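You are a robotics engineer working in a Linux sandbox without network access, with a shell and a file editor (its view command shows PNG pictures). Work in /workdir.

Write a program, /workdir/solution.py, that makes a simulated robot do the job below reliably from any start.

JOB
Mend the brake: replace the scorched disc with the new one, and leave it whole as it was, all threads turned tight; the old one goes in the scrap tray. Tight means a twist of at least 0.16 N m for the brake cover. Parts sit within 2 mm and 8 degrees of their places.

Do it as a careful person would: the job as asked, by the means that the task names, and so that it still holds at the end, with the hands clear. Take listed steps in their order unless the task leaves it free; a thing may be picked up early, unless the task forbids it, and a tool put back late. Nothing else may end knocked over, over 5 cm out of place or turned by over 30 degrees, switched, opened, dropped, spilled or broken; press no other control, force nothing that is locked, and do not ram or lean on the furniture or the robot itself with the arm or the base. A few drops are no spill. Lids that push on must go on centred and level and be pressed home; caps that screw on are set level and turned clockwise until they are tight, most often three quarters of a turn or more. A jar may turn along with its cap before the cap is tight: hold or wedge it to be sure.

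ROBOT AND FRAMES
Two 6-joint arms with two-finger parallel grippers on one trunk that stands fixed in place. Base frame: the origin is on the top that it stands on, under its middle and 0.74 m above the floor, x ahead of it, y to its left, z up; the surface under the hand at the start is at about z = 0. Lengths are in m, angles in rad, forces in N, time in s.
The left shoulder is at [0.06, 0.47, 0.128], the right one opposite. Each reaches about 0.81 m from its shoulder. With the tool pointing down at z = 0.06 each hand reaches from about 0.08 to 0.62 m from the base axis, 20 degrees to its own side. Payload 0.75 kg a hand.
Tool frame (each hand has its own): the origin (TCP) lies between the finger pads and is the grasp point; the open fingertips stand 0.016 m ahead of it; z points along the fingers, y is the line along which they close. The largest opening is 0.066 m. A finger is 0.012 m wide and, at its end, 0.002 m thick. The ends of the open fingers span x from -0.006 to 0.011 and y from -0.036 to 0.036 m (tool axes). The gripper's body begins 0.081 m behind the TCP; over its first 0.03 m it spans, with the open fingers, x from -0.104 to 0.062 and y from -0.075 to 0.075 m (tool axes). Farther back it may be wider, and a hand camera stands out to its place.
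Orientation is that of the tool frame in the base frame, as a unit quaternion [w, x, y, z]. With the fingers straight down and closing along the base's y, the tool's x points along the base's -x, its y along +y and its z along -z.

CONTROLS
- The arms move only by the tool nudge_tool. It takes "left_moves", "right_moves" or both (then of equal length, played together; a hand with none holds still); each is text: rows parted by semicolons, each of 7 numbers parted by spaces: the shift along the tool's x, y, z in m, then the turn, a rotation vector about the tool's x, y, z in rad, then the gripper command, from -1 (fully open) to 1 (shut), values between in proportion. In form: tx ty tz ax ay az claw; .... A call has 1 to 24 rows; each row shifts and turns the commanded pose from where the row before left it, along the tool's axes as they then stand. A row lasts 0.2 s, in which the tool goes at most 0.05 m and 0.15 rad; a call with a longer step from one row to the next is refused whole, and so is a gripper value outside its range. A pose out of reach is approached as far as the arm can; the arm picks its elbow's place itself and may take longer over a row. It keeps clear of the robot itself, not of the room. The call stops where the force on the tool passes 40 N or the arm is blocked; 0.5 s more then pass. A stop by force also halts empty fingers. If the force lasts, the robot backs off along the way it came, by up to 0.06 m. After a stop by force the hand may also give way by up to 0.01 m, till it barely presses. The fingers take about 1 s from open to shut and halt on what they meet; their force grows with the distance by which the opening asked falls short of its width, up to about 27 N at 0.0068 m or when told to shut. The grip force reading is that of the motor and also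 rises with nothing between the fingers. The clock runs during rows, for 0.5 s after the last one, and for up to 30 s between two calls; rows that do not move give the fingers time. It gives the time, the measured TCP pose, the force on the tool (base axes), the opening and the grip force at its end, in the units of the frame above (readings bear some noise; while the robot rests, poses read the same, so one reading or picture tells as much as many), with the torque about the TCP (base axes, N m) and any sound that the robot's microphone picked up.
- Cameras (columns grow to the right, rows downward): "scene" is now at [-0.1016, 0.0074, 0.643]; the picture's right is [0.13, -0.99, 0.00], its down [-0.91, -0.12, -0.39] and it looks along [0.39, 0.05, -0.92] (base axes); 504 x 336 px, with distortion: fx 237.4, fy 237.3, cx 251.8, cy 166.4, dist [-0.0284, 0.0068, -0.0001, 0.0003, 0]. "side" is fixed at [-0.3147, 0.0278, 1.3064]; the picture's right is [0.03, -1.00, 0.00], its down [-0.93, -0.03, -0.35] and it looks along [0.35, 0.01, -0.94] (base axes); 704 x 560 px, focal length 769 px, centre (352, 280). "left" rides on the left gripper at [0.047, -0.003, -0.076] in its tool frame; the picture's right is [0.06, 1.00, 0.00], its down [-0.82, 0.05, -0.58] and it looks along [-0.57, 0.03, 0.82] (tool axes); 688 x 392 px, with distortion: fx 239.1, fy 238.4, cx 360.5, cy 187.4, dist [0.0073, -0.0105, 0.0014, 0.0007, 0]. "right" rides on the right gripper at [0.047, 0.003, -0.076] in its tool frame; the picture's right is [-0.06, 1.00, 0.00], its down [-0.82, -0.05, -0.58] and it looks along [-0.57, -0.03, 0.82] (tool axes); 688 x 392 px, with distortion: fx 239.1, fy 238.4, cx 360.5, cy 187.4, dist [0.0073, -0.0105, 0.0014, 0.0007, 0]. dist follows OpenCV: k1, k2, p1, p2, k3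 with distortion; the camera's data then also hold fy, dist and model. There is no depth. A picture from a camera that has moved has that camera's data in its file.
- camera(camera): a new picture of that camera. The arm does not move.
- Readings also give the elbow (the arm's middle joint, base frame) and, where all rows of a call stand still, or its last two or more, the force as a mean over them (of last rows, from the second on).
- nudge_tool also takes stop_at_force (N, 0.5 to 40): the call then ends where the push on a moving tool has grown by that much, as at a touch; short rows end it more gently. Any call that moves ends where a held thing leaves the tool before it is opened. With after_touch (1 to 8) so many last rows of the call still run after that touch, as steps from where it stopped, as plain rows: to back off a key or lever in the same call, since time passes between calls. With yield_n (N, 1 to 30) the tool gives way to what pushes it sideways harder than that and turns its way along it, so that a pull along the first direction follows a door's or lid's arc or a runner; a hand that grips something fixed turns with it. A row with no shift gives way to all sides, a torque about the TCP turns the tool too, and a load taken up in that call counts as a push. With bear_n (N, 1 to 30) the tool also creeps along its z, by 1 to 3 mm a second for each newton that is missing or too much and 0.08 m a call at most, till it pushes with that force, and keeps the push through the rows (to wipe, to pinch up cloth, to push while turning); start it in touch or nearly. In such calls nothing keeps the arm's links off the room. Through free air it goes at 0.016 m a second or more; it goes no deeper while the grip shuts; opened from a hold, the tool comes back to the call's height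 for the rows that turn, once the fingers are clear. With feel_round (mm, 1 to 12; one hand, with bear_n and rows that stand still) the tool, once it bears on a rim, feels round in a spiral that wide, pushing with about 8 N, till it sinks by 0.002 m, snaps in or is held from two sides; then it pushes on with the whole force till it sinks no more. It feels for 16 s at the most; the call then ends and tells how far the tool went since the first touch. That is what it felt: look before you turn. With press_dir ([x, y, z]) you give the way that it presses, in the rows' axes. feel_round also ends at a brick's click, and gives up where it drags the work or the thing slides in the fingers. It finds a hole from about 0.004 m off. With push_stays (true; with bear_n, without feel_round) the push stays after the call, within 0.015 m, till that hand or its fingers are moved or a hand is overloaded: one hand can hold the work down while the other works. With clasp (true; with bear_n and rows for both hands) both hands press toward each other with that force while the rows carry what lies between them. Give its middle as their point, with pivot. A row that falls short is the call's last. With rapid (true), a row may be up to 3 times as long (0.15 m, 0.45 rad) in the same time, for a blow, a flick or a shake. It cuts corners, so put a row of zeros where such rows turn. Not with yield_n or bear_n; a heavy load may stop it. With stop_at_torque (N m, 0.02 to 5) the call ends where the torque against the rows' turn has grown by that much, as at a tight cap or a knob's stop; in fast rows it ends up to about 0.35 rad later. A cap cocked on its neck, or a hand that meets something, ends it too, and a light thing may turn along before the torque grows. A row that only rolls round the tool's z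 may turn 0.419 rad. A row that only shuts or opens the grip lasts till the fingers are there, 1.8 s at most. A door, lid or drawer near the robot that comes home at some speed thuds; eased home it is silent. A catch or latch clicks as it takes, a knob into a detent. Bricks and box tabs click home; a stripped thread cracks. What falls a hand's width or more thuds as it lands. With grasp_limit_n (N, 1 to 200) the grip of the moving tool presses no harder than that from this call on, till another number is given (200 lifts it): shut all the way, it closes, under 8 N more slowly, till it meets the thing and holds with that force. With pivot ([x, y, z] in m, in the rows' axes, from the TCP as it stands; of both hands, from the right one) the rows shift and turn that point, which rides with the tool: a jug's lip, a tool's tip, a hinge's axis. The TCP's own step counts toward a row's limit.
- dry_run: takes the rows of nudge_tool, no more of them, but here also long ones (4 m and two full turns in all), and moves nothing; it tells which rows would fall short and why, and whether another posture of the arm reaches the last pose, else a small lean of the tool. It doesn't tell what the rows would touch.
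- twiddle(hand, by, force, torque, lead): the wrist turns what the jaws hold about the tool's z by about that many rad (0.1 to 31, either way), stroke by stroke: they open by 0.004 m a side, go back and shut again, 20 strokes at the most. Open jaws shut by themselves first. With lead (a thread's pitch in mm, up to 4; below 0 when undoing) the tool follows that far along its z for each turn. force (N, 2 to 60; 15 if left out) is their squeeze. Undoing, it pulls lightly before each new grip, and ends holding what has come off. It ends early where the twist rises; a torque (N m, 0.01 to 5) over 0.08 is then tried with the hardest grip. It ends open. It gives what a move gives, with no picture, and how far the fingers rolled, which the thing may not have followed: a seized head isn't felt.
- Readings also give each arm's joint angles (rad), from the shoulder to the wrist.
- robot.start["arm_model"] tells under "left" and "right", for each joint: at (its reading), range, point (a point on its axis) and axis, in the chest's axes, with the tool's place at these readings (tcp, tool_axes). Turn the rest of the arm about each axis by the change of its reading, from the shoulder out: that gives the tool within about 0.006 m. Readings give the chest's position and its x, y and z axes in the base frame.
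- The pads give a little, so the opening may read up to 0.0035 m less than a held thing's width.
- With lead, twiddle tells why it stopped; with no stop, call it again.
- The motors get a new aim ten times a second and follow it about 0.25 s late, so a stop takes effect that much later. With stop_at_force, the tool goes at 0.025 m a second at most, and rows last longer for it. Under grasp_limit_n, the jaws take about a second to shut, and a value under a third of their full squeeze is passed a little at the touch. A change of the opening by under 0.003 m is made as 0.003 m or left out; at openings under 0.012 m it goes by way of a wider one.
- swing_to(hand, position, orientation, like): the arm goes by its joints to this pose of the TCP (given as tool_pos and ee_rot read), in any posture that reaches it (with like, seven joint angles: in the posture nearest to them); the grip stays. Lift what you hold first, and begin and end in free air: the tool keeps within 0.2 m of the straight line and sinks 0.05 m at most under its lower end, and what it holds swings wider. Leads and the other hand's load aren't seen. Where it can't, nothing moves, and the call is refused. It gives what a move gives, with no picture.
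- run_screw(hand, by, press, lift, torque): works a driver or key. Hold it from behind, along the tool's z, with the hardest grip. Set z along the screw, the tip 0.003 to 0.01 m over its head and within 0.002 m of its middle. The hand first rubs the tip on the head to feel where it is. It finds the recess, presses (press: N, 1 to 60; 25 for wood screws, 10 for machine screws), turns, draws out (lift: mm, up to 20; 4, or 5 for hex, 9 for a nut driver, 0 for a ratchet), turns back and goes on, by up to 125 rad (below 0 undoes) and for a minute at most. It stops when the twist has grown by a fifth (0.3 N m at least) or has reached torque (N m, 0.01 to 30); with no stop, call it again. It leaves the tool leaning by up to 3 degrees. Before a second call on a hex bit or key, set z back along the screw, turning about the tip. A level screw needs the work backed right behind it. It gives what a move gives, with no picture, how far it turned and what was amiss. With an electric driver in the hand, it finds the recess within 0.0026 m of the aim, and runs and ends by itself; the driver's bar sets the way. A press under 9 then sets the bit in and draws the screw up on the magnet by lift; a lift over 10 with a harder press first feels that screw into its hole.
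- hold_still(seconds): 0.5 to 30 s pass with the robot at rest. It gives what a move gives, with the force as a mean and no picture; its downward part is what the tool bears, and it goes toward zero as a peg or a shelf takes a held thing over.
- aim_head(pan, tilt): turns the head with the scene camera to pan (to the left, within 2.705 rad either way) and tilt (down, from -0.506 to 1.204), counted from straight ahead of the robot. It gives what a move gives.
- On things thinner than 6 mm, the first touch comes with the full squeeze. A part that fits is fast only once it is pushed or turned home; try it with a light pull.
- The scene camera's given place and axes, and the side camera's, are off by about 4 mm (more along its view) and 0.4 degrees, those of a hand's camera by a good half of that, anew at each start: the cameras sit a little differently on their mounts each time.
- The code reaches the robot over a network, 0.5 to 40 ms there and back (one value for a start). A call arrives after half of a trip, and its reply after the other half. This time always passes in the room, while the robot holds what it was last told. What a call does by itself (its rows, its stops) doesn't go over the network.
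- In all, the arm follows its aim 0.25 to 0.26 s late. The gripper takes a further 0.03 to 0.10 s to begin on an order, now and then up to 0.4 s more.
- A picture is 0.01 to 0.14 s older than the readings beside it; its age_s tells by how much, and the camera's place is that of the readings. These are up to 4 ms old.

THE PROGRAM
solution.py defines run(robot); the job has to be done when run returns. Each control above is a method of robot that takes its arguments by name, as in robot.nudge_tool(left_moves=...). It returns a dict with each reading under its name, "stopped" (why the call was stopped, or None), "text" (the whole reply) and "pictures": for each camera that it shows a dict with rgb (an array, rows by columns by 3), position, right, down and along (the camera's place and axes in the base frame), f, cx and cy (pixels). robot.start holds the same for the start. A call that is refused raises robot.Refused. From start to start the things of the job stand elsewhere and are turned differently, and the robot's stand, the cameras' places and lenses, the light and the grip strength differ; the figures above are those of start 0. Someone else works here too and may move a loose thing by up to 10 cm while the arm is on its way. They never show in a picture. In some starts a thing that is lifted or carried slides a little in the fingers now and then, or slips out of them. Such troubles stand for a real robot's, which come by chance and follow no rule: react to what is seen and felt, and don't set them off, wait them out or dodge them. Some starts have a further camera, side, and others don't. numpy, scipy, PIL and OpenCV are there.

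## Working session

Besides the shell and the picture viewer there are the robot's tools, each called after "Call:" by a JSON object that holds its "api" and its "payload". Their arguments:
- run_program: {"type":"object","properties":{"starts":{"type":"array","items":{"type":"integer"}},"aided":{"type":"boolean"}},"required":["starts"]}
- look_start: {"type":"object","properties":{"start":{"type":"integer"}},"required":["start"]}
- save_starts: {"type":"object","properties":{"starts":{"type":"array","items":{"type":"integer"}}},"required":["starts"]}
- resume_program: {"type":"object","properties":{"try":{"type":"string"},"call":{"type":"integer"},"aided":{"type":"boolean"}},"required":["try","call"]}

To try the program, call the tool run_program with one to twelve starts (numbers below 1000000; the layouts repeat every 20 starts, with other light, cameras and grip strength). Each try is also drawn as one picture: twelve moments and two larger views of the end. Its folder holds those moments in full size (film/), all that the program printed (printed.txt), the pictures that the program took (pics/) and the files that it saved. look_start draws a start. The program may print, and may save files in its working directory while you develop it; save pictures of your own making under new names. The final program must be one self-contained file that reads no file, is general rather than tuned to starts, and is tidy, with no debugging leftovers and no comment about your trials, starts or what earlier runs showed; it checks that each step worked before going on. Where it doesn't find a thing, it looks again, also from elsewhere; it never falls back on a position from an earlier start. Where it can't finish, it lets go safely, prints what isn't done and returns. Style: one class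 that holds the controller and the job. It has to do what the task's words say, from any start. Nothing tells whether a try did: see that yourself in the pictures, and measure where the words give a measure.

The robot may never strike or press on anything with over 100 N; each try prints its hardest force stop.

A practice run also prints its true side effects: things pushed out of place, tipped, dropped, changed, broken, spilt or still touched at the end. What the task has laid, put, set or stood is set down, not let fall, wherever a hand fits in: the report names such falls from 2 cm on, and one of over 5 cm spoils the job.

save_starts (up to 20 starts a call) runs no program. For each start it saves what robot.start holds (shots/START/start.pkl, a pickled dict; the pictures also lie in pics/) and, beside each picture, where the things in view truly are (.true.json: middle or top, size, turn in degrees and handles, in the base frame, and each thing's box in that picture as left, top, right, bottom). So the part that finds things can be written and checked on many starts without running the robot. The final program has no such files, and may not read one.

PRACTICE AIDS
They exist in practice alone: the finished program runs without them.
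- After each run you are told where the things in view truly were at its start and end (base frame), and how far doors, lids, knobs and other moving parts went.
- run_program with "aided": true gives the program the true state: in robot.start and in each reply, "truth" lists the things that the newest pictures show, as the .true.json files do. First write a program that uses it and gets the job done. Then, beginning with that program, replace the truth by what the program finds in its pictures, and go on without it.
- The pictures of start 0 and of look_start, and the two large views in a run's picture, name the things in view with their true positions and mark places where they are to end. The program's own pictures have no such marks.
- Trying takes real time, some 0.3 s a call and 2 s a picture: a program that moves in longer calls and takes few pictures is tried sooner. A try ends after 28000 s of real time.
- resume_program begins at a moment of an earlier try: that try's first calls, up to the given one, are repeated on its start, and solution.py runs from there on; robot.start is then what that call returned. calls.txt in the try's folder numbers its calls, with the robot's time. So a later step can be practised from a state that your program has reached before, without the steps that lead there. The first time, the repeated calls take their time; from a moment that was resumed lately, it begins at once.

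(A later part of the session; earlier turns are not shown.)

```bash
cd /workdir; sed -n 620,1100p solution.py
```

```text
    def __init__(self, robot):
        self.robot = robot
        self.readings = robot.start
        self.arms = [make_arm(robot.start, name) for name in ("left", "right")]
        self.things = make_things()
        self.brake, self.tray, self.leaflet, self.cover, self.magnet, self.old_disc, self.new_disc = self.things
        self.stack = [self.old_disc, self.magnet, self.cover]
        self.tight = False
        self.searches = 0
        self.overview = None
        self.fixtures = [rod(DARK, 52, 0, 35), rod(DARK, 35, 0, 160), block(DARK, 150, 30, 0, 600, x=-180)]
        for arm in self.arms:
            x, y = arm.points[0, :2] / MM
            self.fixtures += [rod(DARK, 115, 0, 30, x, y), rod(DARK, 70, 0, 170, x, y)]

    # Readings

    def call(self, control, **arguments):
        self.readings = getattr(self.robot, control)(**arguments)
        return self.readings["stopped"]

    def read(self, arm, what):
        return np.array(self.readings[f"{arm.name}_{what}"])

    def read_pose(self, arm):
        spin = Rotation.from_quat(np.roll(self.read(arm, "ee_rot"), -1))
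        return pose(self.read(arm, "tool_pos"), spin.as_matrix())

    def joints(self, arm):
        return inverse(arm, self.read_pose(arm), self.read(arm, "joint angles")[JOINTS])

    def tool(self, arm):
        """The tool's true pose: the reading, corrected by what the hand's camera last showed."""
        read = self.read_pose(arm)
        return pose(read[:3, 3] + arm.shift, arm.twist @ read[:3, :3])

    def spot(self, arm):
        """The hand's spot; its yaw counts whole turns of the wrist."""
        tool, angles = self.tool(arm), self.read(arm, "joint angles")
        rough = arm.side * (angles[6] - angles[0])
        yaw = rough + wrap(np.arctan2(-tool[0, 1], tool[1, 1]) - rough)
        return spots_of(tool[:3, 3], yaw, np.arctan2(tool[2, 0], -tool[2, 2]))

    def holds(self, arm):
        return abs(self.read(arm, "width") - arm.pinch.width) < min(0.0035, 0.6 * arm.pinch.width)

    # Motion

    def send(self, arm, rows, **options):
        """Play rows on one hand; returns why it was stopped, if it was."""
        text = ";".join(" ".join(f"{value:.6f}" for value in (*row, arm.claw)) for row in rows)
        stopped = self.call("nudge_tool", **{f"{arm.name}_moves": text}, **options)
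        if stopped:
            arm.play, arm.strain = np.zeros(6), np.zeros(6)
        if arm.load is not None:
            item = arm.load
            item.pose = self.tool(arm) @ arm.grip
            if not self.holds(arm):
                arm.load = None
                self.lose(item)
                raise RuntimeError(f"the {item.name} left the fingers")
        return stopped

    def shift_joints(self, arm, change, pace=0.03):
        """Move the commanded pose in a straight line by as much as this change of the joints does,
        and keep count of how far each joint trails its command."""
        before = self.joints(arm)
        aim = before + arm.play
        step = step_between(forward(arm, aim)[0], forward(arm, aim + change)[0])
        length = np.linalg.norm(step[:3])
        count = int(min(23, np.ceil(max(length / pace, np.linalg.norm(step[3:]) / 0.13, 1))))
        rows = [np.r_[turn(-step[3:] * i / count) @ step[:3], step[3:]] / count for i in range(count)]
        stopped = self.send(arm, rows + [np.zeros(6)])
        if stopped:
            raise RuntimeError(f"the {arm.name} arm was stopped: {stopped}")
        after = self.joints(arm)
        if length > 0.05:
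            lag = (after - inverse(arm, moved(self.read_pose(arm), -rows[-1]), after)).clip(-SLACK, SLACK)
        else:
            lag = aim + change - after
        arm.play = lag.clip(-SLACK, SLACK)
        arm.strain += lag - arm.play

    def move(self, arm, target, pace=0.03):
        """One move toward a true pose. Each joint that has to turn is also sent through the slack
        that its friction leaves."""
        now = self.joints(arm)
        miss = inverse(arm, pose(target[:3, 3] - arm.shift, arm.twist.T @ target[:3, :3]), now) - now
        lever = np.maximum(np.linalg.norm(forward(arm, now)[1][:3], axis=0), 0.08)
        wanted = np.where(np.abs(miss) * lever > 0.0003, miss + np.sign(miss) * SLACK,
                          arm.play.clip(-0.6 * SLACK, 0.6 * SLACK))
        self.shift_joints(arm, wanted - arm.play, pace)

    def strain(self, arm):
        """How far the command has run ahead of a tool that is held back, in base axes."""
        return forward(arm, self.joints(arm))[1][:3] @ arm.strain

    def relax(self, arm):
        """Take the command back to the tool, so that it neither pushes nor springs."""
        change, arm.play, arm.strain = -(arm.play + arm.strain), arm.play + arm.strain, np.zeros(6)
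        self.shift_joints(arm, change)
        arm.strain = np.zeros(6)

    def settle(self, arm, target, within):
        """Bring the tool to a true pose, or as near as its friction lets it come."""
        for _ in range(10):
            arm.strain = np.zeros(6)
            miss = step_between(target, self.tool(arm))
            if np.hypot(*miss[:2]) < within and abs(miss[2]) < within + 0.0006 and np.abs(miss[3:]).max() < 0.012:
                return
            self.move(arm, target, 0.006)
            force = self.read(arm, "wrist_force")
            if np.linalg.norm(self.strain(arm)) > 0.004 and (force[2] > 13 or np.linalg.norm(force) > 22):
                self.relax(arm)
                raise RuntimeError(f"the {arm.name} hand met something")
        miss = step_between(target, self.tool(arm))
        if np.linalg.norm(miss[:3]) > 0.006 or np.linalg.norm(miss[3:]) > 0.1:
            raise RuntimeError(f"the {arm.name} hand doesn't get to its place")

    def lower(self, arm, target, press, free=np.inf):
        """Go down toward a pose in short steps until the tool bears on something, with `press` N at
        most; tells whether it does. After `free` m the work guides the tool, which is no longer steered."""
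        arm.strain = np.zeros(6)
        top = self.tool(arm)[2, 3]
        for _ in range(40):
            tool = self.tool(arm)
            if tool[2, 3] < target[2, 3]:
                return False
            goal = (target if top - tool[2, 3] < free else tool).copy()
            goal[2, 3] = tool[2, 3] - 0.003
            self.move(arm, goal)
            sinks = tool[2, 3] - self.tool(arm)[2, 3] > 0.0018
            if sinks:
                arm.strain = np.zeros(6)
            if self.read(arm, "wrist_force")[2] > press + 4 * sinks or self.strain(arm)[2] < -0.004:
                return True
        return True

    def rise(self, arm, height, steps=1):
        """Go straight up by that much."""
        start = self.tool(arm)
        for share in np.arange(1, steps + 1) / steps:
            self.move(arm, pose([0, 0, height * share]) @ start, 0.012)

    def roll(self, arm, angle, pace=0.4, **options):
        """Turn the hand counterclockwise, as seen from above; tells whether it was stopped."""
        count = int(np.ceil(abs(angle) / pace))
        for done in range(0, count, 24):
            if self.send(arm, [[0, 0, 0, 0, 0, -angle / count]] * min(24, count - done), **options):
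                return True
        return False

    def set_jaws(self, arm, width):
        arm.claw = float(np.clip(1 - 2 * width / OPENING, -1, 1))
        self.send(arm, np.zeros((1, 6)))

    def gaps(self, points, skip):
        """The distance of each point from the nearest thing or fixed part of the robot."""
        bodies = [(item.bulk, item.pose) for item in self.things
                  if item.pose is not None and item.site not in ("lost", "tray") and item not in skip]
        return np.min([gap_to(solid, carry(inv(frame), points))
                       for bulk, frame in bodies + [(self.fixtures, np.eye(4))] for solid in bulk], axis=0)

    def room(self, arm, spots, skip=(), width=0.0):
        """For each hand spot, the least gap to the things around, to the table and to the arm's limits."""
        balls = hand_balls(width or self.read(arm, "width") + 0.012 * (arm.load is not None))
        if arm.load is not None:
            balls = np.vstack([balls, np.c_[carry(arm.grip, rims(arm.load)), np.zeros(32)]])
        points = spots[:, None, :3] + balls[:, :3] @ hand_at(spots)[:, :3, :3].transpose(0, 2, 1)
        gaps = self.gaps(points.reshape(-1, 3), [arm.load, *skip]).reshape(len(spots), -1)
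        gaps = np.minimum(gaps, points[..., 2] + np.where(balls[:, 2] > -0.05, 0.035, 0.01)) - balls[:, 3]
        return np.minimum(gaps.min(1), reach_left(arm, spots) + 0.015)

    def travel(self, arm, goal):
        """Go to a hand spot by the straight or once bent path that keeps clearest of things and limits."""
        start = self.spot(arm)
        top, way = max(start[2], goal[2]), goal - start
        bends = [start + way / 2]
        for wide in (False, True):
            if wide:
                bends += [np.r_[start[:2] + way[:2] * share + off, z, start[3] + way[3] * turned, 0]
                          for share in (0, 0.5, 1) for off in ((0, 0), (0.06, 0), (-0.06, 0), (0, 0.06 * arm.side))
                          for z in (goal[2], top, top + 0.025, top + 0.06) for turned in (0, 0.5, 1)]
            via = np.array(bends)[:, None]
            shares = np.linspace(0.1, 1, 10)[:, None]
            paths = np.concatenate([start + (via - start) * shares, via + (goal - via) * shares], 1)
            tight = (0.025 - self.room(arm, paths.reshape(-1, 5))).clip(0).reshape(len(paths), -1)
            if tight.max() == 0:
                break
        steps = np.diff(paths, axis=1, prepend=np.tile(start, (len(paths), 1, 1))) * [1, 1, 1, 0.05, 0.05]
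        best = np.argmin(np.linalg.norm(steps, axis=2).sum(1) + 300 * (tight ** 2).sum(1))
        for corner in [bends[best]] * bool(best) + [goal]:
            yaw, pitch = np.abs(corner - start)[3:]
            count = int(yaw / 2.6 + yaw * pitch) + 1
            for share in np.arange(1, count + 1) / count:
                self.move(arm, hand_at(start + (corner - start) * share))
            start = corner
        arm.strain = np.zeros(6)

    def stand_by(self, arm):
        goal = spots_of([*arm.points[0, :2] + [0.11, -0.14 * arm.side], 0.22], 0.0)
        if np.abs(self.spot(arm) - goal).max() > 0.04:
            self.travel(arm, goal)

    # Sight

    def picture(self, camera):
        return make_view(self.robot.camera(camera=camera)["pictures"][camera])

    def look(self, arm):
        """A picture from the hand; what the hand holds is measured in it anew."""
        view = self.picture(arm.name)
        hide_fingers(view, arm.mount, self.read(arm, "width"))
        view.pose = self.tool(arm) @ inv(arm.mount)
        if arm.load not in (None, self.old_disc):
            self.measure_load(arm, view)
        return view

    def measure_load(self, arm, view):
        """Fit the held part, which may have slid or turned in the fingers."""
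        item = arm.load
        pads = pose([0, 0, item.hold - 0.008])
        best = self.fit(view, item, item.pose, spread(0.001, 0.015, pads))
        if best.score < 0.9:
            slid = spread(0.004, [0.12, 0.12, 0.01], pads)
            loose = self.fit(view, item, self.fit(view, item, item.pose, slid, 20).pose, slid)
            best = unturned = loose if loose.score > best.score + 0.02 else best
            for spin in np.radians(np.arange(-30, 31, 5)) if item.period else ():
                fit = self.fit(view, item, unturned.pose @ level([0, 0, 0, spin]),
                               spread(0.001, [0.015, 0.015, 0.03], pads))
                if fit.score > max(unturned.score + 0.04, best.score) and fit.count > unturned.count + 3:
                    best = fit
        if best.score > 0.5:
            item.pose, arm.grip = best.pose, inv(self.tool(arm)) @ best.pose
        else:
            self.send(arm, np.zeros((1, 6)))

    def fit(self, view, item, frame, cov, search=0, start=None):
        """Fit a thing to the picture near a pose. The brake is fitted with its uppermost part."""
        shape, apart = item.shape if lean_of(frame) < 0.4 else item.tipped, [item, self.leaflet]
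        if item is self.brake:
            apart += self.stack
            for top in self.stack[-1:]:
                height = top.seat if top.pose is None else top.pose[2, 3]
                weight = 0.5 * (abs(height - top.seat) < 0.0007)
                shape = shape + [raised(solid, height, weight) for solid in top.shape if solid.paint is not None]
        to_camera = inv(view.pose)
        others = [(other.shape, to_camera @ other.pose) for other in self.things if other.pose is not None
                  and other.site != "lost" and other not in apart and np.hypot(*(other.pose - frame)[:2, 3]) < 0.16]
        start = frame if start is None else start
        fit = track(view, shape, to_camera @ frame, cov, others, search, to_camera @ start,
                    reaches=(10, 7, 5, 3, 2, 2) if search > 12 else (5, 4, 3, 2, 2))
        fit.pose = view.pose @ fit.pose
        return fit

    def correct(self, arm, view, change):
        """Take up that the hand truly lies elsewhere than was thought."""
        tool, read = change @ self.tool(arm), self.read_pose(arm)
        arm.shift, arm.twist = tool[:3, 3] - read[:3, 3], tool[:3, :3] @ read[:3, :3].T
        view.pose = change @ view.pose
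        if arm.load is not None:
            arm.load.pose = tool @ arm.grip

    def sight_brake(self, arm):
        """Find the hand's true pose from the sight of the brake, on which a lost part may lie."""
        view = self.look(arm)
        masks = [cv2.dilate(paint_mask(view, item.paint), np.ones((7, 7)))
                 for item in (self.cover, self.magnet) if item.site == "lost"]
        bare = SimpleNamespace(**{**vars(view), "hidden": np.max([view.hidden, *masks], axis=0)})
        wrist = inv(self.brake.pose) @ self.tool(arm) @ pose([0, 0, -0.1])
        best = SimpleNamespace(score=0.0, pose=self.brake.pose)
        if arm.at_brake is not None:
            best = self.fit(bare, self.brake, self.brake.pose, spread(0.002, 0.015, wrist), 6)
        draws = np.random.default_rng(0).multivariate_normal(
            np.zeros(6), spread([0, 0, 0.004], [0.035, 0.035, 0.06], pose([0, 0, 0.055])), 30)
        for count, draw in enumerate(draws):
            if best.score > 0.8 - 0.004 * count:
                break
            near = count % 3 == 2
            start = moved(best.pose if near else self.brake.pose, draw * min(count, 1))
            search = 14 if near else 54 + count
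            fit = self.fit(bare, self.brake, self.brake.pose, spread(0.008, 0.06, wrist), search, start)
            agreed = min(fit.score, best.score) > 0.62 and np.abs(fit.pose - best.pose)[:3, 3].max() < 0.0015
            best = max(fit, best, key=score_of)
            if agreed:
                break
        if best.score < 0.6:
            raise RuntimeError("the brake isn't seen where it was")
        self.correct(arm, view, self.brake.pose @ inv(best.pose))
        arm.at_brake = (arm.shift, arm.twist)
        return view

    def sight_seated(self, view, item):
        """Measure how high a part lies on the brake; tells whether it lies there centred and level."""
        frame = self.brake.pose @ pose([0, 0, item.pose[2, 3]])
        fit = self.fit(view, item, frame, spread([0.0006, 0.0006, 0.004], [0.006, 0.006, 0.03]), 9)
        off = step_between(self.brake.pose, fit.pose)
        if fit.score < 0.6 or np.hypot(*off[:2]) > 0.003 or lean_of(fit.pose) > 0.06:
            return False
        item.pose = self.brake.pose @ pose(off[:3])
        return True

    def sight_scrap(self, view):
        """Tells whether the scorched disc is seen in the tray."""
        item = self.old_disc
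        for hull, area in patches(view, paint_mask(view, BURNT), item.height / 2):
            place = np.r_[cv2.minAreaRect(hull)[0], 0.004]
            inside = np.all(np.abs(carry(inv(self.tray.pose), place)[:2]) < self.tray.shape[0].half - 0.012)
            if inside and 0.6 < np.sqrt(area / np.pi) / item.radius < 1.6:
                item.pose, item.site = pose(place), "tray"
        return item.site == "tray"

    def open_to_view(self, place):
        """Tells whether a place lies in reach and not on or behind the leaflet."""
        behind = self.leaflet.pose is not None and np.all(
            np.abs(carry(inv(self.leaflet.pose), [*place[:2], 0]) - [0.3, 0, 0])[:2] < [0.3, 0.24])
        return not behind and -0.25 < place[0] < 0.65 and abs(place[1]) < 0.6

    def candidates(self, view, item):
        """Upright poses for the patches that have a thing's colour and about its size."""
        found = []
        for hull, area in patches(view, paint_mask(view, item.paint), item.height / 2):
            (x, y), (long, short), angle = cv2.minAreaRect(hull)
            if 0.45 < np.sqrt(area / np.pi) / item.radius < 1.7 and self.open_to_view([x, y]):
                found.append(level([x, y, 0, np.radians(angle + 90 * (short > long))]))
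        return found

    def clues(self, view, item):
        """Where a lost part may be: patches of its colour, and anything unknown on the table."""
        own = paint_mask(view, item.paint)
        if item.paint == BURNT:
            rows, columns = np.nonzero(own)
            housing = [(self.brake.shape, inv(view.pose) @ self.brake.pose)]
            own[rows, columns] = cast(housing, rays(view, np.c_[columns, rows]))[2] != DARK
        found = []
        for mask, least, apart in ((own, 0.2, -0.05), (1 - (paint_mask(view, TABLE) | view.hidden), 0.55, 0.01)):
            for hull, area in patches(view, cv2.morphologyEx(mask, cv2.MORPH_OPEN, np.ones((3, 3))), item.height / 2):
                place, size = np.r_[cv2.minAreaRect(hull)[0], item.height / 2], np.sqrt(area / np.pi) / item.radius
                if least < size < 2.6 and self.open_to_view(place) and self.gaps(place[None], [item])[0] > apart:
                    found.append((abs(np.log(size)), place))
        places = [place for _, place in sorted(found, key=lambda clue: clue[0])]
        return [place for i, place in enumerate(places)
                if all(np.linalg.norm(place - other) > 0.012 for other in places[:i])]

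    def fit_standing(self, view, item, frame, rise=0.0):
        """Fit a thing that stands level, from the hand; `rise` is the doubt about its height."""
        cov = spread([0.012, 0.012, rise], [0.0, 0.0, 0.2 * (item is self.tray) + 0.002])
        cov += spread(0.004, 0.025, inv(frame) @ view.pose)
        fit = max((self.fit(view, item, frame, cov, search) for search in (24, 0)), key=score_of)
        if item.key is not None and fit.score > 0.3 and frame[2, 2] > 0:
            spin = pose(axes=turn([0, 0, key_turn(view, item, inv(view.pose) @ fit.pose)]))
            fit = self.fit(view, item, fit.pose @ spin, spread(0.003, [0.025, 0.025, 0.05]))
        return fit

    def find_standing(self, view, item):
        """The best fit of a thing that stands on the table: near its last place, else anywhere in view."""
        best = SimpleNamespace(score=0.0)
        for frame in [item.pose] + self.candidates(view, item):
            best = max(best, self.fit_standing(view, item, frame), key=score_of)
            if best.score > 0.8:
                break
        return best

    def find_fallen(self, view, item):
        """The best fit of a part that may lie any way up, on the table or on the brake."""
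        centre = pose([0, 0, item.height / 2])
        loose = spread(0.012, [0.3, 0.3, 0.001], centre)
        starts = []
        for place in self.clues(view, item)[:4]:
            pixel = project(view, carry(inv(view.pose), place[None]))
            by_brake = np.hypot(*(on_plane(view, pixel, 0.05)[0] - self.brake.pose[:3, 3])[:2]) < 0.1
            for floor in (0.0, 0.065)[:1 + by_brake]:
                for lean in (0.0, np.pi, 1.57, 2.1, 0.5, 2.6, 1.05)[:4 + 3 * by_brake]:
                    for heading in np.arange(8 if lean % np.pi else 1) * np.pi / 4:
                        frame = pose(axes=turn([0, 0, heading]) @ turn([0, lean, 0])) @ inv(centre)
                        frame = pose(on_plane(view, pixel, floor - lowest(item, frame))[0]) @ frame
                        starts.append((frame, lean % np.pi == 0, 0.2 * floor))
        own = paint_mask(view, item.paint)

        def ranked(fits):
            fits = [fit for fit in fits if fit.count > 24 and colour_share(view, own, item, fit.pose) > 0.3
                    and not self.sunk(item, fit.pose)]
            return sorted(fits, key=lambda fit: -self.merit(item, fit))

        fits = [self.fit_standing(view, item, frame, rise) for frame, flat, rise in starts if flat]
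        if item.site == "askew":
            fits.append(self.fit(view, item, item.pose, spread(0.005, [0.05, 0.05, 0.001], centre), 16))
        fits = ranked(fits)
        if not fits or not is_sure(fits[0]):
            fits = ranked(fits + [self.fit(view, item, frame, loose, 16) for frame, flat, _ in starts if not flat])
        if fits and not is_sure(fits[0]):
            spins = [pose(axes=turn([0, 0, angle])) for angle in (-0.25, 0, 0.25)]
            pivots = [(pose((fit.pose @ centre)[:3, 3]), fit.pose) for fit in fits[:4]]
            fits = ranked(fits + [self.fit(view, item, pivot @ spin @ inv(pivot) @ frame, loose, 13)
                                  for pivot, frame in pivots for spin in spins])
        return fits[0] if fits else SimpleNamespace(score=0.0)

    def sunk(self, item, frame):
        """Tells whether a part would lie well inside the brake's housing."""
        points = carry(inv(self.brake.pose) @ frame, rims(item))
        return min(gap_to(solid, points).min() for solid in self.brake.bulk) < -0.013

    def merit(self, item, fit):
        """How likely a fit is the true one: it lies on many edges, and rests on the table or the brake."""
        gap = lowest(item, fit.pose)
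        if np.hypot(*(fit.pose - self.brake.pose)[:2, 3]) < 0.1:
            gap -= np.clip(gap, 0, 0.09)
        return fit.score + 0.15 * np.log(fit.count + 1) - 15 * max(abs(gap) - 0.005, 0)

    def sight_loose(self, arm, item):
        """Measure a loose thing from the hand; tells whether it was seen."""
        view = self.look(arm)
        fit = self.find_standing(view, item) if item.site == "table" else None
        if item is self.tray:
            if fit.score > 0.45:
                item.pose = level([*fit.pose[:2, 3], 0, yaw_of(fit.pose)])
            return fit.score > 0.45
        if fit is None or fit.score < 0.6 or lean_of(fit.pose) > 0.16:
            fit = self.find_fallen(view, item)
        if fit.score < 0.6 or fit.count < 45:
            return False
        item.pose, item.site = fit.pose, "askew"
        if lean_of(fit.pose) < 0.16 and fit.pose[2, 3] < 0.035:
            item.pose, item.site = level([*fit.pose[:2, 3], 0, yaw_of(fit.pose)]), "table"
            self.correct(arm, view, item.pose @ inv(fit.pose))
        return True

    def overviews(self):
        """Pictures from the head in several directions, with both hands out of its way."""
        for pan, tilt in ((0, 1.15), (0.35, 1.2), (-0.35, 1.2), (0, 0.9)):
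            for arm in self.arms:
                self.stand_by(arm)
            self.call("aim_head", pan=pan, tilt=tilt)
            view = self.picture("scene")
            self.overview = self.overview or view
            yield view

    def survey(self, wanted):
        """Find things with the head's camera."""
        for view in self.overviews():
            wanted = [item for item in wanted if not self.find_from_head(view, item)]
            if not wanted:
                return
        raise RuntimeError(f"the {wanted[0].name} isn't to be seen")

    def review(self, view):
        """Measure anew where the loose things stand, which a falling part may have moved."""
        for item in (self.tray, self.cover, self.magnet, self.new_disc):
            if item.site == "table":
                self.find_from_head(view, item)

    def find_from_head(self, view, item):
        if item is self.leaflet:
            item.pose = find_leaflet(view)
            return item.pose is not None
        if item is self.brake:
            fits = []
            for hull, area in patches(view, paint_mask(view, RED), 0.09):
                if 0.028 < np.sqrt(area / np.pi) < 0.06:
                    cov = spread([0.01, 0.01, 0.003], [0.002, 0.002, 0.15])
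                    fits += [self.fit(view, item, level([*cv2.minAreaRect(hull)[0], 0, yaw]), cov)
                             for yaw in np.arange(-np.pi, 3.1, np.pi / 8)]
        else:
            cov = spread([0.012, 0.012, 0.003], [0.003, 0.003, 0.2 * (item is self.tray) + 0.004])
            fits = [self.fit(view, item, frame, cov, 4) for frame in self.candidates(view, item)]
        fit = max(fits, key=score_of, default=SimpleNamespace(score=0.0))
        if fit.score > 0.55:
            item.pose, item.site = level([*fit.pose[:2, 3], 0, yaw_of(fit.pose)]), "table"
        return fit.score > 0.55

    # Handling

    def over(self, item, height, yaw):
        """The hand spot that far above its hold on an upright part."""
        return spots_of(item.pose[:3, 3] + [0, 0, item.hold + height], yaw)

    def holding(self, arm, frame):
        """The tool pose that puts what the hand holds at a frame."""
        return frame @ inv(arm.grip)

    def hang(self, arm, pitch=0.0):
```

```bash
cd /workdir; sed -n 1100,1600p solution.py
```

```text
    def hang(self, arm, pitch=0.0):
        """How far what the hand holds reaches below the TCP."""
        return -lowest(arm.load, hand_at(spots_of([0, 0, 0], 0.0, pitch)) @ arm.grip)

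    def hardship(self, arm, spots, skip=(), width=0.0):
        """What speaks against each hand spot: little room, little reach and much turning."""
        cramp = (0.03 - self.room(arm, spots, skip, width)).clip(0) / 0.01
        stretch = (0.03 - reach_left(arm, spots)).clip(0) / 0.01
        return cramp ** 2 + stretch ** 2 + 0.05 * np.abs(spots - self.spot(arm))[:, 3:].sum(1)

    def best_yaw(self, arm, place, yaws, cost, skip=()):
        return yaws[np.argmin(cost + self.hardship(arm, spots_of(place, yaws), skip))]

    def plan_grasp(self, arm, item):
        """The best way to take a loose part."""
        return min((self.plan_pinch(arm, item, hold) for hold in (item.top, item.under)), key=lambda plan: plan.cost)

    def plan_pinch(self, arm, item, hold):
        """The best hand spot for a pinch. A part that stands is taken from straight above, where there
        is room, and so that the fingers will come down beside the brake's pins. One that lies is taken
        so that the hand can turn it up, or at least on to its side."""
        axis = item.pose[:3, 2]
        if abs(axis[2]) > 0.985:
            yaws = yaw_of(item.pose) + np.radians(np.arange(-450, 450, 15))
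        else:
            yaws = np.arctan2(axis[1], axis[0]) + np.pi * np.arange(-3, 4)
        spots = spots_of([0, 0, 0], yaws[:, None], np.radians(np.arange(-50, 41, 10))).reshape(-1, 5)
        axes = hand_at(spots)[:, :3, :3]
        slant = np.arctan2(-axes[:, :, 0] @ axis, -axes[:, :, 2] @ axis)
        pads = np.c_[0.003 * np.abs(np.sin(slant)) * (hold is item.top), np.full((len(spots), 2), [hold.aside, PAD])]
        spots[:, :3] = carry(item.pose, [0, 0, hold.height]) - (axes @ pads[..., None])[..., 0]
        jaws = hold.width + 0.02
        cost = np.maximum(*(self.hardship(arm, drawn_back(spots, back), [item], jaws) for back in (0, 0.05)))
        cost += 1000 * ((np.abs(slant) < hold.slants[0]) | (np.abs(slant) > hold.slants[1]))
        square = (spots[:, 4] == 0) & (item.site == "table")
        skew = np.abs(wrap(spots[:, 3] - yaw_of(item.pose), item.period)) if item.period else 0.0
        lean = least_lean(slant) * (item is not self.old_disc)
        righting = np.where(lean < item.steady, (lean / 0.8) ** 2, 7 + ((lean - item.side) / 0.1).clip(0, 2) ** 2)
        cost += np.where(square, skew ** 2 + 100 * (skew > 1), 5 + spots[:, 4] ** 2 + righting)
        for missed in arm.misses:
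            cost += 3 * np.exp(-(((spots - missed) / [0.03, 0.03, 0.03, 0.6, 0.25]) ** 2).sum(1))
        best = cost.argmin()
        cramped = self.room(arm, spots[[best]], [item], jaws)[0] < -0.008
        return SimpleNamespace(spot=spots[best], cost=cost[best], pinch=hold, square=square[best], cramped=cramped)

    def brake_yaw(self, arm, height, offset=0.0, period=np.pi):
        yaws = yaw_of(self.brake.pose) + offset + period * np.arange(-6, 7)
        skew = wrap(yaws - yaw_of(self.brake.pose), np.pi)
        place = np.r_[self.brake.pose[:2, 3], height]
        return self.best_yaw(arm, place, yaws, skew ** 2 + 0.1 * np.abs(yaws), [self.brake, *self.stack])

    def go_to_brake(self, arm, height, yaw):
        if arm.at_brake is not None:
            arm.shift, arm.twist = arm.at_brake
        for back in (0.0, 0.02, 0.04):
            place = np.r_[self.brake.pose[:2, 3], height] + back * np.array([np.cos(yaw), np.sin(yaw), 1])
            self.travel(arm, spots_of(place, yaw))
            try:
                return self.sight_brake(arm)
            except RuntimeError:
                if back > 0.03:
                    raise

    def close_on(self, arm, item, spot, hold, square=True):
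        self.settle(arm, hand_at(spot), 0.001)
        self.set_jaws(arm, 0)
        arm.pinch, arm.square = hold, square
        if not self.holds(arm) or self.read(arm, "width") > hold.width + 0.0018:
            self.set_jaws(arm, hold.width + 0.024)
            raise RuntimeError(f"the fingers missed the {item.name}")
        arm.load, arm.grip = item, inv(self.tool(arm)) @ item.pose
        arm.grip[1, 3] = (inv(hand_at(spot)) @ item.pose)[1, 3]

    def let_go(self, arm):
        """Open without pressing, first only a little, and draw the hand back clear."""
        arm.load = None
        self.relax(arm)
        self.set_jaws(arm, arm.pinch.width + 0.01)
        self.move(arm, self.tool(arm) @ pose([0, 0, -0.028]), 0.012)
        self.set_jaws(arm, arm.pinch.width + 0.024)

    def pick_up(self, arm, item):
        """Take a loose part, following it if it has been moved. A grasp that fails is noted, so that
        another is tried next."""
        plan, back = self.plan_grasp(arm, item), 0.06
        self.set_jaws(arm, plan.pinch.width + 0.024)
        try:
            for _ in range(8):
                if back > 0.05:
                    self.travel(arm, drawn_back(plan.spot, back))
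                else:
                    self.settle(arm, hand_at(drawn_back(plan.spot, back)), 0.002)
                if not self.sight_loose(arm, item):
                    self.lose(item)
                    raise RuntimeError(f"the {item.name} isn't where it was")
                aimed, plan = plan.spot, self.plan_grasp(arm, item)
                off, turned = np.linalg.norm(plan.spot[:3] - aimed[:3]), np.abs(plan.spot - aimed)[3:].max()
                if off < 0.006 and back < 0.05 and turned < 0.3:
                    break
                back = 0.028 if off < 0.025 and turned < 0.3 else 0.06
            else:
                raise RuntimeError(f"the hand didn't come over the {item.name}")
            if plan.cramped:
                raise RuntimeError(f"there is no room to take the {item.name}")
            if abs(self.read(arm, "width") - plan.pinch.width - 0.02) > 0.008:
                self.set_jaws(arm, plan.pinch.width + 0.024)
            self.close_on(arm, item, plan.spot, plan.pinch, plan.square)
        except RuntimeError:
            arm.misses.append(plan.spot)
            raise
        item.site, arm.misses = "hand", []
        self.rise(arm, 0.025 if plan.square else 0.05)
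        self.look(arm)

    def grasp_on_brake(self, arm, item, yaw):
        self.set_jaws(arm, item.top.width + 0.024)
        self.go_to_brake(arm, item.pose[2, 3] + item.hold + 0.04, yaw)
        self.settle(arm, hand_at(self.over(item, 0.026, yaw)), 0.002)
        if not self.sight_seated(self.sight_brake(arm), item):
            self.lose(item)
            raise RuntimeError(f"the {item.name} isn't seen on the brake")
        self.close_on(arm, item, self.over(item, 0, yaw), item.top)

    def lift_off(self, arm, item):
        """Draw the uppermost part off the brake."""
        if item is self.cover:
            self.unscrew(arm)
        else:
            self.grasp_on_brake(arm, item, self.brake_yaw(arm, item.seat + item.hold))
        self.stack.remove(item)
        item.site = "hand"
        self.rise(arm, item.entry[0] + 0.014 - item.pose[2, 3], 4)
        self.look(arm)

    def stroke(self, arm):
        """The widest range of yaw through which the hand is free to turn the cover."""
        yaws = np.arange(-6.3, 6.3, 0.05)
        spots = self.over(self.cover, 0, yaws)
        free = (self.room(arm, spots, [self.brake, *self.stack]) > 0.008) & (reach_left(arm, spots) > 0.02)
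        run = max(np.split(yaws, np.flatnonzero(~free)), key=len)
        if len(run) < 12:
            raise RuntimeError("there is no room to turn the cover")
        return run[1], run[-1]

    def comes_free(self, arm):
        """Pull lightly at what the hand holds; tells whether it gives."""
        start = self.tool(arm)
        arm.strain = np.zeros(6)
        self.move(arm, pose([0, 0, 0.008]) @ start)
        if self.tool(arm)[2, 3] - start[2, 3] > 0.004:
            return True
        self.relax(arm)
        return False

    def unscrew(self, arm):
        low, high = self.stroke(arm)
        loose = self.cover.pose[2, 3] > self.cover.seat + 0.003
        for _ in range(int(45 / (high - low)) + 1):
            self.grasp_on_brake(arm, self.cover, low)
            self.relax(arm)
            if loose and self.comes_free(arm):
                return
            self.roll(arm, high - low)
            if self.comes_free(arm):
                return
            self.let_go(arm)
            self.roll(arm, low - high)
        raise RuntimeError("the cover doesn't come off")

    def set_down(self, arm, spot):
        """Lower what the hand holds till it stands, with the hand at about this spot, and let go."""
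        item = arm.load
        self.settle(arm, hand_at(spot + [0, 0, 0.012, 0, 0]), 0.003)
        if not self.lower(arm, hand_at(spot - [0, 0, 0.02 if arm.square else 0.01, 0, 0]), 8) and arm.square:
            raise RuntimeError(f"the {item.name} found nothing to stand on")
        item.site = "table" if arm.square else "askew"
        if arm.square:
            item.pose = level([*item.pose[:2, 3], 0, yaw_of(item.pose)])
        self.let_go(arm)

    def parking(self, arm, taker):
        """A hand spot at which the held part stands up, or else lies on its side, where the table is
        bare and the taker has room to take it up again."""
        item = arm.load
        slant = np.arctan2(-arm.grip[0, 2], -arm.grip[2, 2])
        stands = least_lean(slant) < item.steady + 0.05
        pitch = 0.0 if arm.square else np.clip(np.sign(slant) * item.side * (not stands) - slant, *PITCHES)
        grid = np.stack(np.meshgrid(np.arange(-0.04, 0.45, 0.02), np.arange(-0.38, 0.39, 0.02), 0), -1).reshape(-1, 3)
        bare = paint_mask(self.overview, TABLE)
        for angle in np.arange(8) * np.pi / 4:
            rim = grid + (item.radius + 0.02) * np.array([np.cos(angle), np.sin(angle), 0])
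            grid = grid[sample(bare, project(self.overview, carry(inv(self.overview.pose), rim))) > 0]
        if not len(grid):
            raise RuntimeError(f"there is no place to put the {item.name}")
        yaws = np.arange(-2, 3) * np.pi / 2
        spots = spots_of(grid[:, None] + [0, 0, self.hang(arm, pitch)], yaws, pitch).reshape(-1, 5)
        gap = self.gaps(spots[:, :3] * [1, 1, 0], [item]) - item.radius
        reach = np.minimum(reach_left(arm, spots + [0, 0, 0.06, 0, 0]), self.margins(taker, spots))
        near = self.brake.pose[:2, 3] + [0, 0.1 * taker.side]
        cost = np.hypot(*(spots[:, :2] - near).T) + 0.02 * np.abs(spots[:, 3])
        cost += 4 * ((0.065 if stands else 0.11) - gap).clip(0)
        cost += 10 * (0.035 - self.room(arm, spots)).clip(0) + 10 * (0.03 - reach).clip(0)
        return spots[cost.argmin()]

    def park(self, arm, taker=None):
        item = arm.load
        spot = self.parking(arm, taker or arm)
        self.travel(arm, spot + [0, 0, 0.03, 0, 0])
        self.look(arm)
        self.set_down(arm, spot)
        if not arm.square:
            self.move(arm, self.tool(arm) @ pose([0, 0, -0.03]))
        if not (arm.square and self.sight_loose(arm, item)):
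            self.lose(item)

    def scrap(self, arm):
        """Set the scorched disc down in the middle of the tray."""
        item = arm.load
        floor = np.array([0, 0, self.hang(arm) + 0.004])
        for _ in range(6):
            place = self.tray.pose[:3, 3] + floor
            yaws = np.radians(np.arange(-360, 360, 10.0))
            skew = wrap(yaws - yaw_of(self.tray.pose) - np.pi / 2, np.pi)
            yaw = self.best_yaw(arm, place, yaws, 2 * skew ** 2, [self.tray])
            self.travel(arm, spots_of(place + [-0.012 * np.cos(yaw), -0.012 * np.sin(yaw), 0.048], yaw))
            if not self.sight_loose(arm, self.tray):
                self.survey([self.tray])
            elif np.hypot(*(self.tray.pose[:2, 3] - place[:2])) < 0.012:
                break
        else:
            raise RuntimeError("the hand didn't come over the tray")
        self.set_down(arm, spots_of(self.tray.pose[:3, 3] + floor, yaw))
        self.rise(arm, 0.03)
        if not self.sight_scrap(self.look(arm)):
            self.lose(item)

    def line_up(self, arm, frame, within):
        """Bring what the hand holds to a frame over the brake, checking by sight."""
        for _ in range(4):
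            self.settle(arm, self.holding(arm, frame), within)
            self.sight_brake(arm)
            miss = step_between(frame, arm.load.pose)
            if np.hypot(*miss[:2]) < within + 0.0003 and np.abs(miss[3:]).max() < 0.02:
                return

    def put_on(self, arm):
        """Lower the held part on to the brake till it lies in its place, and let go."""
        item = arm.load
        offset = wrap(self.spot(arm)[3] - yaw_of(item.pose), item.period) if item.period else 0.0
        yaw = self.brake_yaw(arm, item.seat + item.hold, offset, item.period or np.pi)
        self.go_to_brake(arm, item.entry[0] + item.hold + 0.018, yaw)
        turned = yaw_of(item.pose)
        if item.period:
            turned -= wrap(turned - yaw_of(self.brake.pose), item.period)
        foot = level([*self.brake.pose[:2, 3], 0, turned])
        for _ in range(3):
            self.line_up(arm, pose([0, 0, item.entry[0] + 0.008]) @ foot, 0.001)
            self.line_up(arm, pose([0, 0, item.entry[1] + 0.004]) @ foot, 0.0005)
            self.lower(arm, self.holding(arm, pose([0, 0, item.seat - 0.006]) @ foot), 12, 0.007)
            self.sight_brake(arm)
            if item.pose[2, 3] < item.seat + item.slack:
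                break
            self.relax(arm)
            self.rise(arm, item.entry[0] + 0.008 - item.pose[2, 3], 2)
        else:
            self.park(arm)
            raise RuntimeError(f"the {item.name} doesn't go down into its place")
        self.let_go(arm)
        self.stack.append(item)
        item.site = "brake"
        if not self.sight_seated(self.sight_brake(arm), item) or item.pose[2, 3] > item.seat + item.slack:
            self.lose(item)
            raise RuntimeError(f"the {item.name} doesn't lie in its place")

    def tighten(self, arm):
        """Turn the cover home in strokes, the last bit slowly, until the twist is well over what is asked."""
        low, high = self.stroke(arm)
        for _ in range(int(45 / (high - low)) + 1):
            self.grasp_on_brake(arm, self.cover, high)
            self.move(arm, pose([0, 0, -0.003]) @ self.tool(arm))
            rising = self.roll(arm, low - high, 0.2, stop_at_torque=0.16)
            while rising and self.spot(arm)[3] > low and self.read(arm, "ft_torque")[2] < TIGHT:
                self.roll(arm, -0.04)
            tight = rising and self.read(arm, "ft_torque")[2] >= TIGHT
            self.let_go(arm)
            seated = tight and self.sight_seated(self.sight_brake(arm), self.cover)
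            if seated and self.cover.pose[2, 3] < self.cover.seat + 0.0015:
                self.tight = True
                return
            self.roll(arm, high - self.spot(arm)[3])
        raise RuntimeError("the cover doesn't get tight")

    # Finding lost parts

    def lose(self, item):
        item.site = "lost"
        if item in self.stack:
            self.stack.remove(item)

    def seek_on_brake(self, arm, item):
        """Look whether a lost part lies in its place on the brake."""
        self.set_jaws(arm, OPENING)
        self.go_to_brake(arm, item.entry[0] + item.hold + 0.04, self.brake_yaw(arm, item.seat + item.hold))
        view = self.sight_brake(arm)
        last, item.pose = item.pose, self.brake.pose @ pose([0, 0, item.seat + item.slack / 2])
        if self.sight_seated(view, item) and item.pose[2, 3] < item.seat + item.slack:
            self.stack.append(item)
            item.site = "brake"
        else:
            item.pose = last

    def hover(self, place):
        """Bring an open hand over a place, to look at it; returns its arm, if one gets there."""
        place = np.r_[place[:2], 0.19 if np.hypot(*(place - self.brake.pose[:3, 3])[:2]) < 0.07 else 0.13]
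        arm = max(self.arms, key=lambda arm: self.margin(arm, place) - 0.5 * np.linalg.norm(self.spot(arm)[:3] - place))
        yaws = np.radians(np.arange(-360, 360, 30))
        offs = np.array([[0, 0, 0], [0, 0, 0.05], [0.04, 0, 0], [-0.04, 0, 0], [0, 0.04, 0], [0, -0.04, 0]])
        spots = spots_of(place + offs[:, None], yaws).reshape(-1, 5)
        cost = self.hardship(arm, spots, width=OPENING) + 30 * np.linalg.norm(spots[:, :3] - place, axis=1)
        if self.room(arm, spots, width=OPENING)[cost.argmin()] < 0.005:
            return None
        self.set_jaws(self.use(arm), OPENING)
        self.travel(arm, spots[cost.argmin()])
        return arm

    def scan(self, item, place):
        """Look for a lost part from above a place, and again from right above what shows there; tells
        whether it was seen."""
        arm = self.hover(place)
        if arm is None:
            return False
        view = self.look(arm)
        if item is self.old_disc and self.sight_scrap(view):
            return True
        fit = self.find_fallen(view, item)
        arm = fit.score > 0.4 and self.hover(carry(fit.pose, [0, 0, item.height / 2]))
        return bool(arm) and self.sight_loose(arm, item)

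    def seek(self, item):
        """Find a lost part: from the hand where it was last, then wherever the head sees something that
        may be it, and then from the hand all around."""
        last = item.pose[:3, 3]
        arm = min(self.arms, key=lambda arm: np.linalg.norm(self.spot(arm)[:3] - last))
        if np.hypot(*(last - self.brake.pose[:3, 3])[:2]) < 0.08:
            self.attempt(self.seek_on_brake, self.use(arm), item)
        if item.site != "lost" or self.scan(item, last):
            return
        for view in self.overviews():
            self.review(view)
            if any(self.scan(item, place) for place in self.clues(view, item)[:4]):
                return
        ring = [0.1 * np.array([np.cos(angle), np.sin(angle), 0]) for angle in np.arange(6) * np.pi / 3]
        around = [last + off for off in ring] + [self.brake.pose[:3, 3] + off for off in [0 * last] + ring]
        if not any(self.scan(item, place) for place in around):
            raise RuntimeError(f"the {item.name} isn't to be seen")

    # The job

    def prepare(self):
        for arm in self.arms:
            view = make_view(self.robot.start["pictures"][arm.name])
            mount = inv(view.pose) @ self.read_pose(arm)
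            first = fit_fingers(view, mount, self.read(arm, "width"))
            self.stand_by(arm)
            second = fit_fingers(self.picture(arm.name), mount, self.read(arm, "width"))
            arm.mount = max(first, second, key=lambda fit: fit[1])[0]
        self.survey([self.leaflet, self.brake, self.tray, self.new_disc])
        for item in self.stack:
            item.pose, item.site = self.brake.pose @ pose([0, 0, item.seat]), "brake"

    def use(self, arm):
        for other in self.arms:
            if other is not arm:
                self.stand_by(other)
        return arm

    def margins(self, arm, places):
        """How easily the hand comes over each of these places, in m."""
        places = np.array([[*place[:2], 0.12] for place in places])
        off = places - arm.points[1]
        return reach_left(arm, spots_of(places, np.arctan2(off[:, 1], off[:, 0])))

    def margin(self, arm, *places):
        return self.margins(arm, places).min()

    def nearest(self, *places):
        return max(self.arms, key=lambda arm: self.margin(arm, *places))

    def taker(self, item, there):
        """The arm that is best placed to take a loose part to a place."""
        return min(self.arms, key=lambda arm: self.plan_grasp(arm, item).cost + 3 * (self.margin(arm, there) < 0)
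                   - 10 * self.margin(arm, item.pose[:3, 3], there))

    def neighbour(self, item):
        """A part that stands close by, if there is one."""
        return next((other for other in (self.cover, self.magnet, self.new_disc) if other is not item
                     and other.site == "table" and np.hypot(*(other.pose - item.pose)[:2, 3]) < 0.1), None)

    def bring(self, item, put, goal):
        """Take a part with the arm that is best placed, and put it away; a neighbour that is in the way
        is taken first. It is set down on the way if the hand holds it askew, or if only the other arm
        reaches its goal."""
        arm = next((arm for arm in self.arms if arm.load is item), None)
        here, there = item.pose[:3, 3], goal.pose[:3, 3]
        if arm is None and item in self.stack:
            arm = self.nearest(here, there)
            self.lift_off(self.use(arm if self.margin(arm, here) > 0 else self.nearest(here)), item)
        elif arm is None:
            arm = self.taker(item, there)
            neighbour = self.neighbour(item)
            if neighbour is not None and (len(arm.misses) > 1 or self.plan_grasp(arm, item).cramped):
                item, arm = neighbour, self.taker(neighbour, there)
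            self.pick_up(self.use(arm), item)
        elif self.margin(arm, there) < 0:
            self.park(arm, self.nearest(there))
        elif arm.square or item is self.old_disc:
            put(arm)
        else:
            self.park(arm)

    def step(self):
        """Do what is next to be done; tells whether there was anything."""
        whole = [self.new_disc, self.magnet, self.cover]
        held = [arm.load for arm in self.arms if arm.load is not None]
        lost, askew = ([item for item in (*whole, self.old_disc) if item.site == site] for site in ("lost", "askew"))
        if lost:
            self.searches += 1
            self.seek(lost[0])
            self.searches = 0
            if lost[0].site == "askew":
                self.review(next(self.overviews()))
        elif held or askew or self.stack != whole[:len(self.stack)]:
            item = (held or askew or self.stack)[-1]
            if item is self.old_disc:
                self.bring(item, self.scrap, self.tray)
            else:
                fits = self.stack + [item] == whole[:len(self.stack) + 1]
                self.bring(item, self.put_on if fits else self.park, self.brake)
        elif self.old_disc.site != "tray":
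            self.bring(self.old_disc, self.scrap, self.tray)
        elif self.stack != whole:
            self.bring(whole[len(self.stack)], self.put_on, self.brake)
        elif not self.tight:
            self.tighten(self.use(self.nearest(self.brake.pose[:3, 3])))
        else:
            return False
        return True

    def recover(self):
        """After a setback, take the hands out of the work."""
        for arm in self.arms:
            if arm.load in self.stack:
                self.let_go(arm)
            elif self.spot(arm)[2] < 0.18:
                self.relax(arm)
                self.rise(arm, 0.03, 2)

    def attempt(self, action, *arguments):
        """Run an action; tells whether it went through."""
        try:
            action(*arguments)
        except (RuntimeError, self.robot.Refused) as trouble:
            print("Setback:", trouble)
            return False
        return True

    def work(self):
        if self.cover.pose is None:
            self.prepare()
        while self.readings["time_s"] < PATIENCE and self.searches < SEARCHES and self.step():
            pass

    def retire(self, arm):
        """Set down what the hand still holds, and take the hand out of the way."""
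        if arm.load is not None:
            self.park(arm)
        self.stand_by(arm)

    def mend(self):
        for _ in range(SETBACKS):
            if self.attempt(self.work):
                break
            self.attempt(self.recover)
        for arm in self.arms:
            if not self.attempt(self.retire, arm):
                self.attempt(self.retire, arm)
        undone = [f"the {item.name} isn't in the brake" for item in (self.new_disc, self.magnet, self.cover)
                  if item not in self.stack]
        undone += ["the scorched disc isn't in the scrap tray"] * (self.old_disc.site != "tray")
        undone += ["the cover isn't tight"] * (not self.tight)
        print("Not done: " + "; ".join(undone) if undone else "The brake is mended.")


def run(robot):
    BrakeMender(robot).mend()
```

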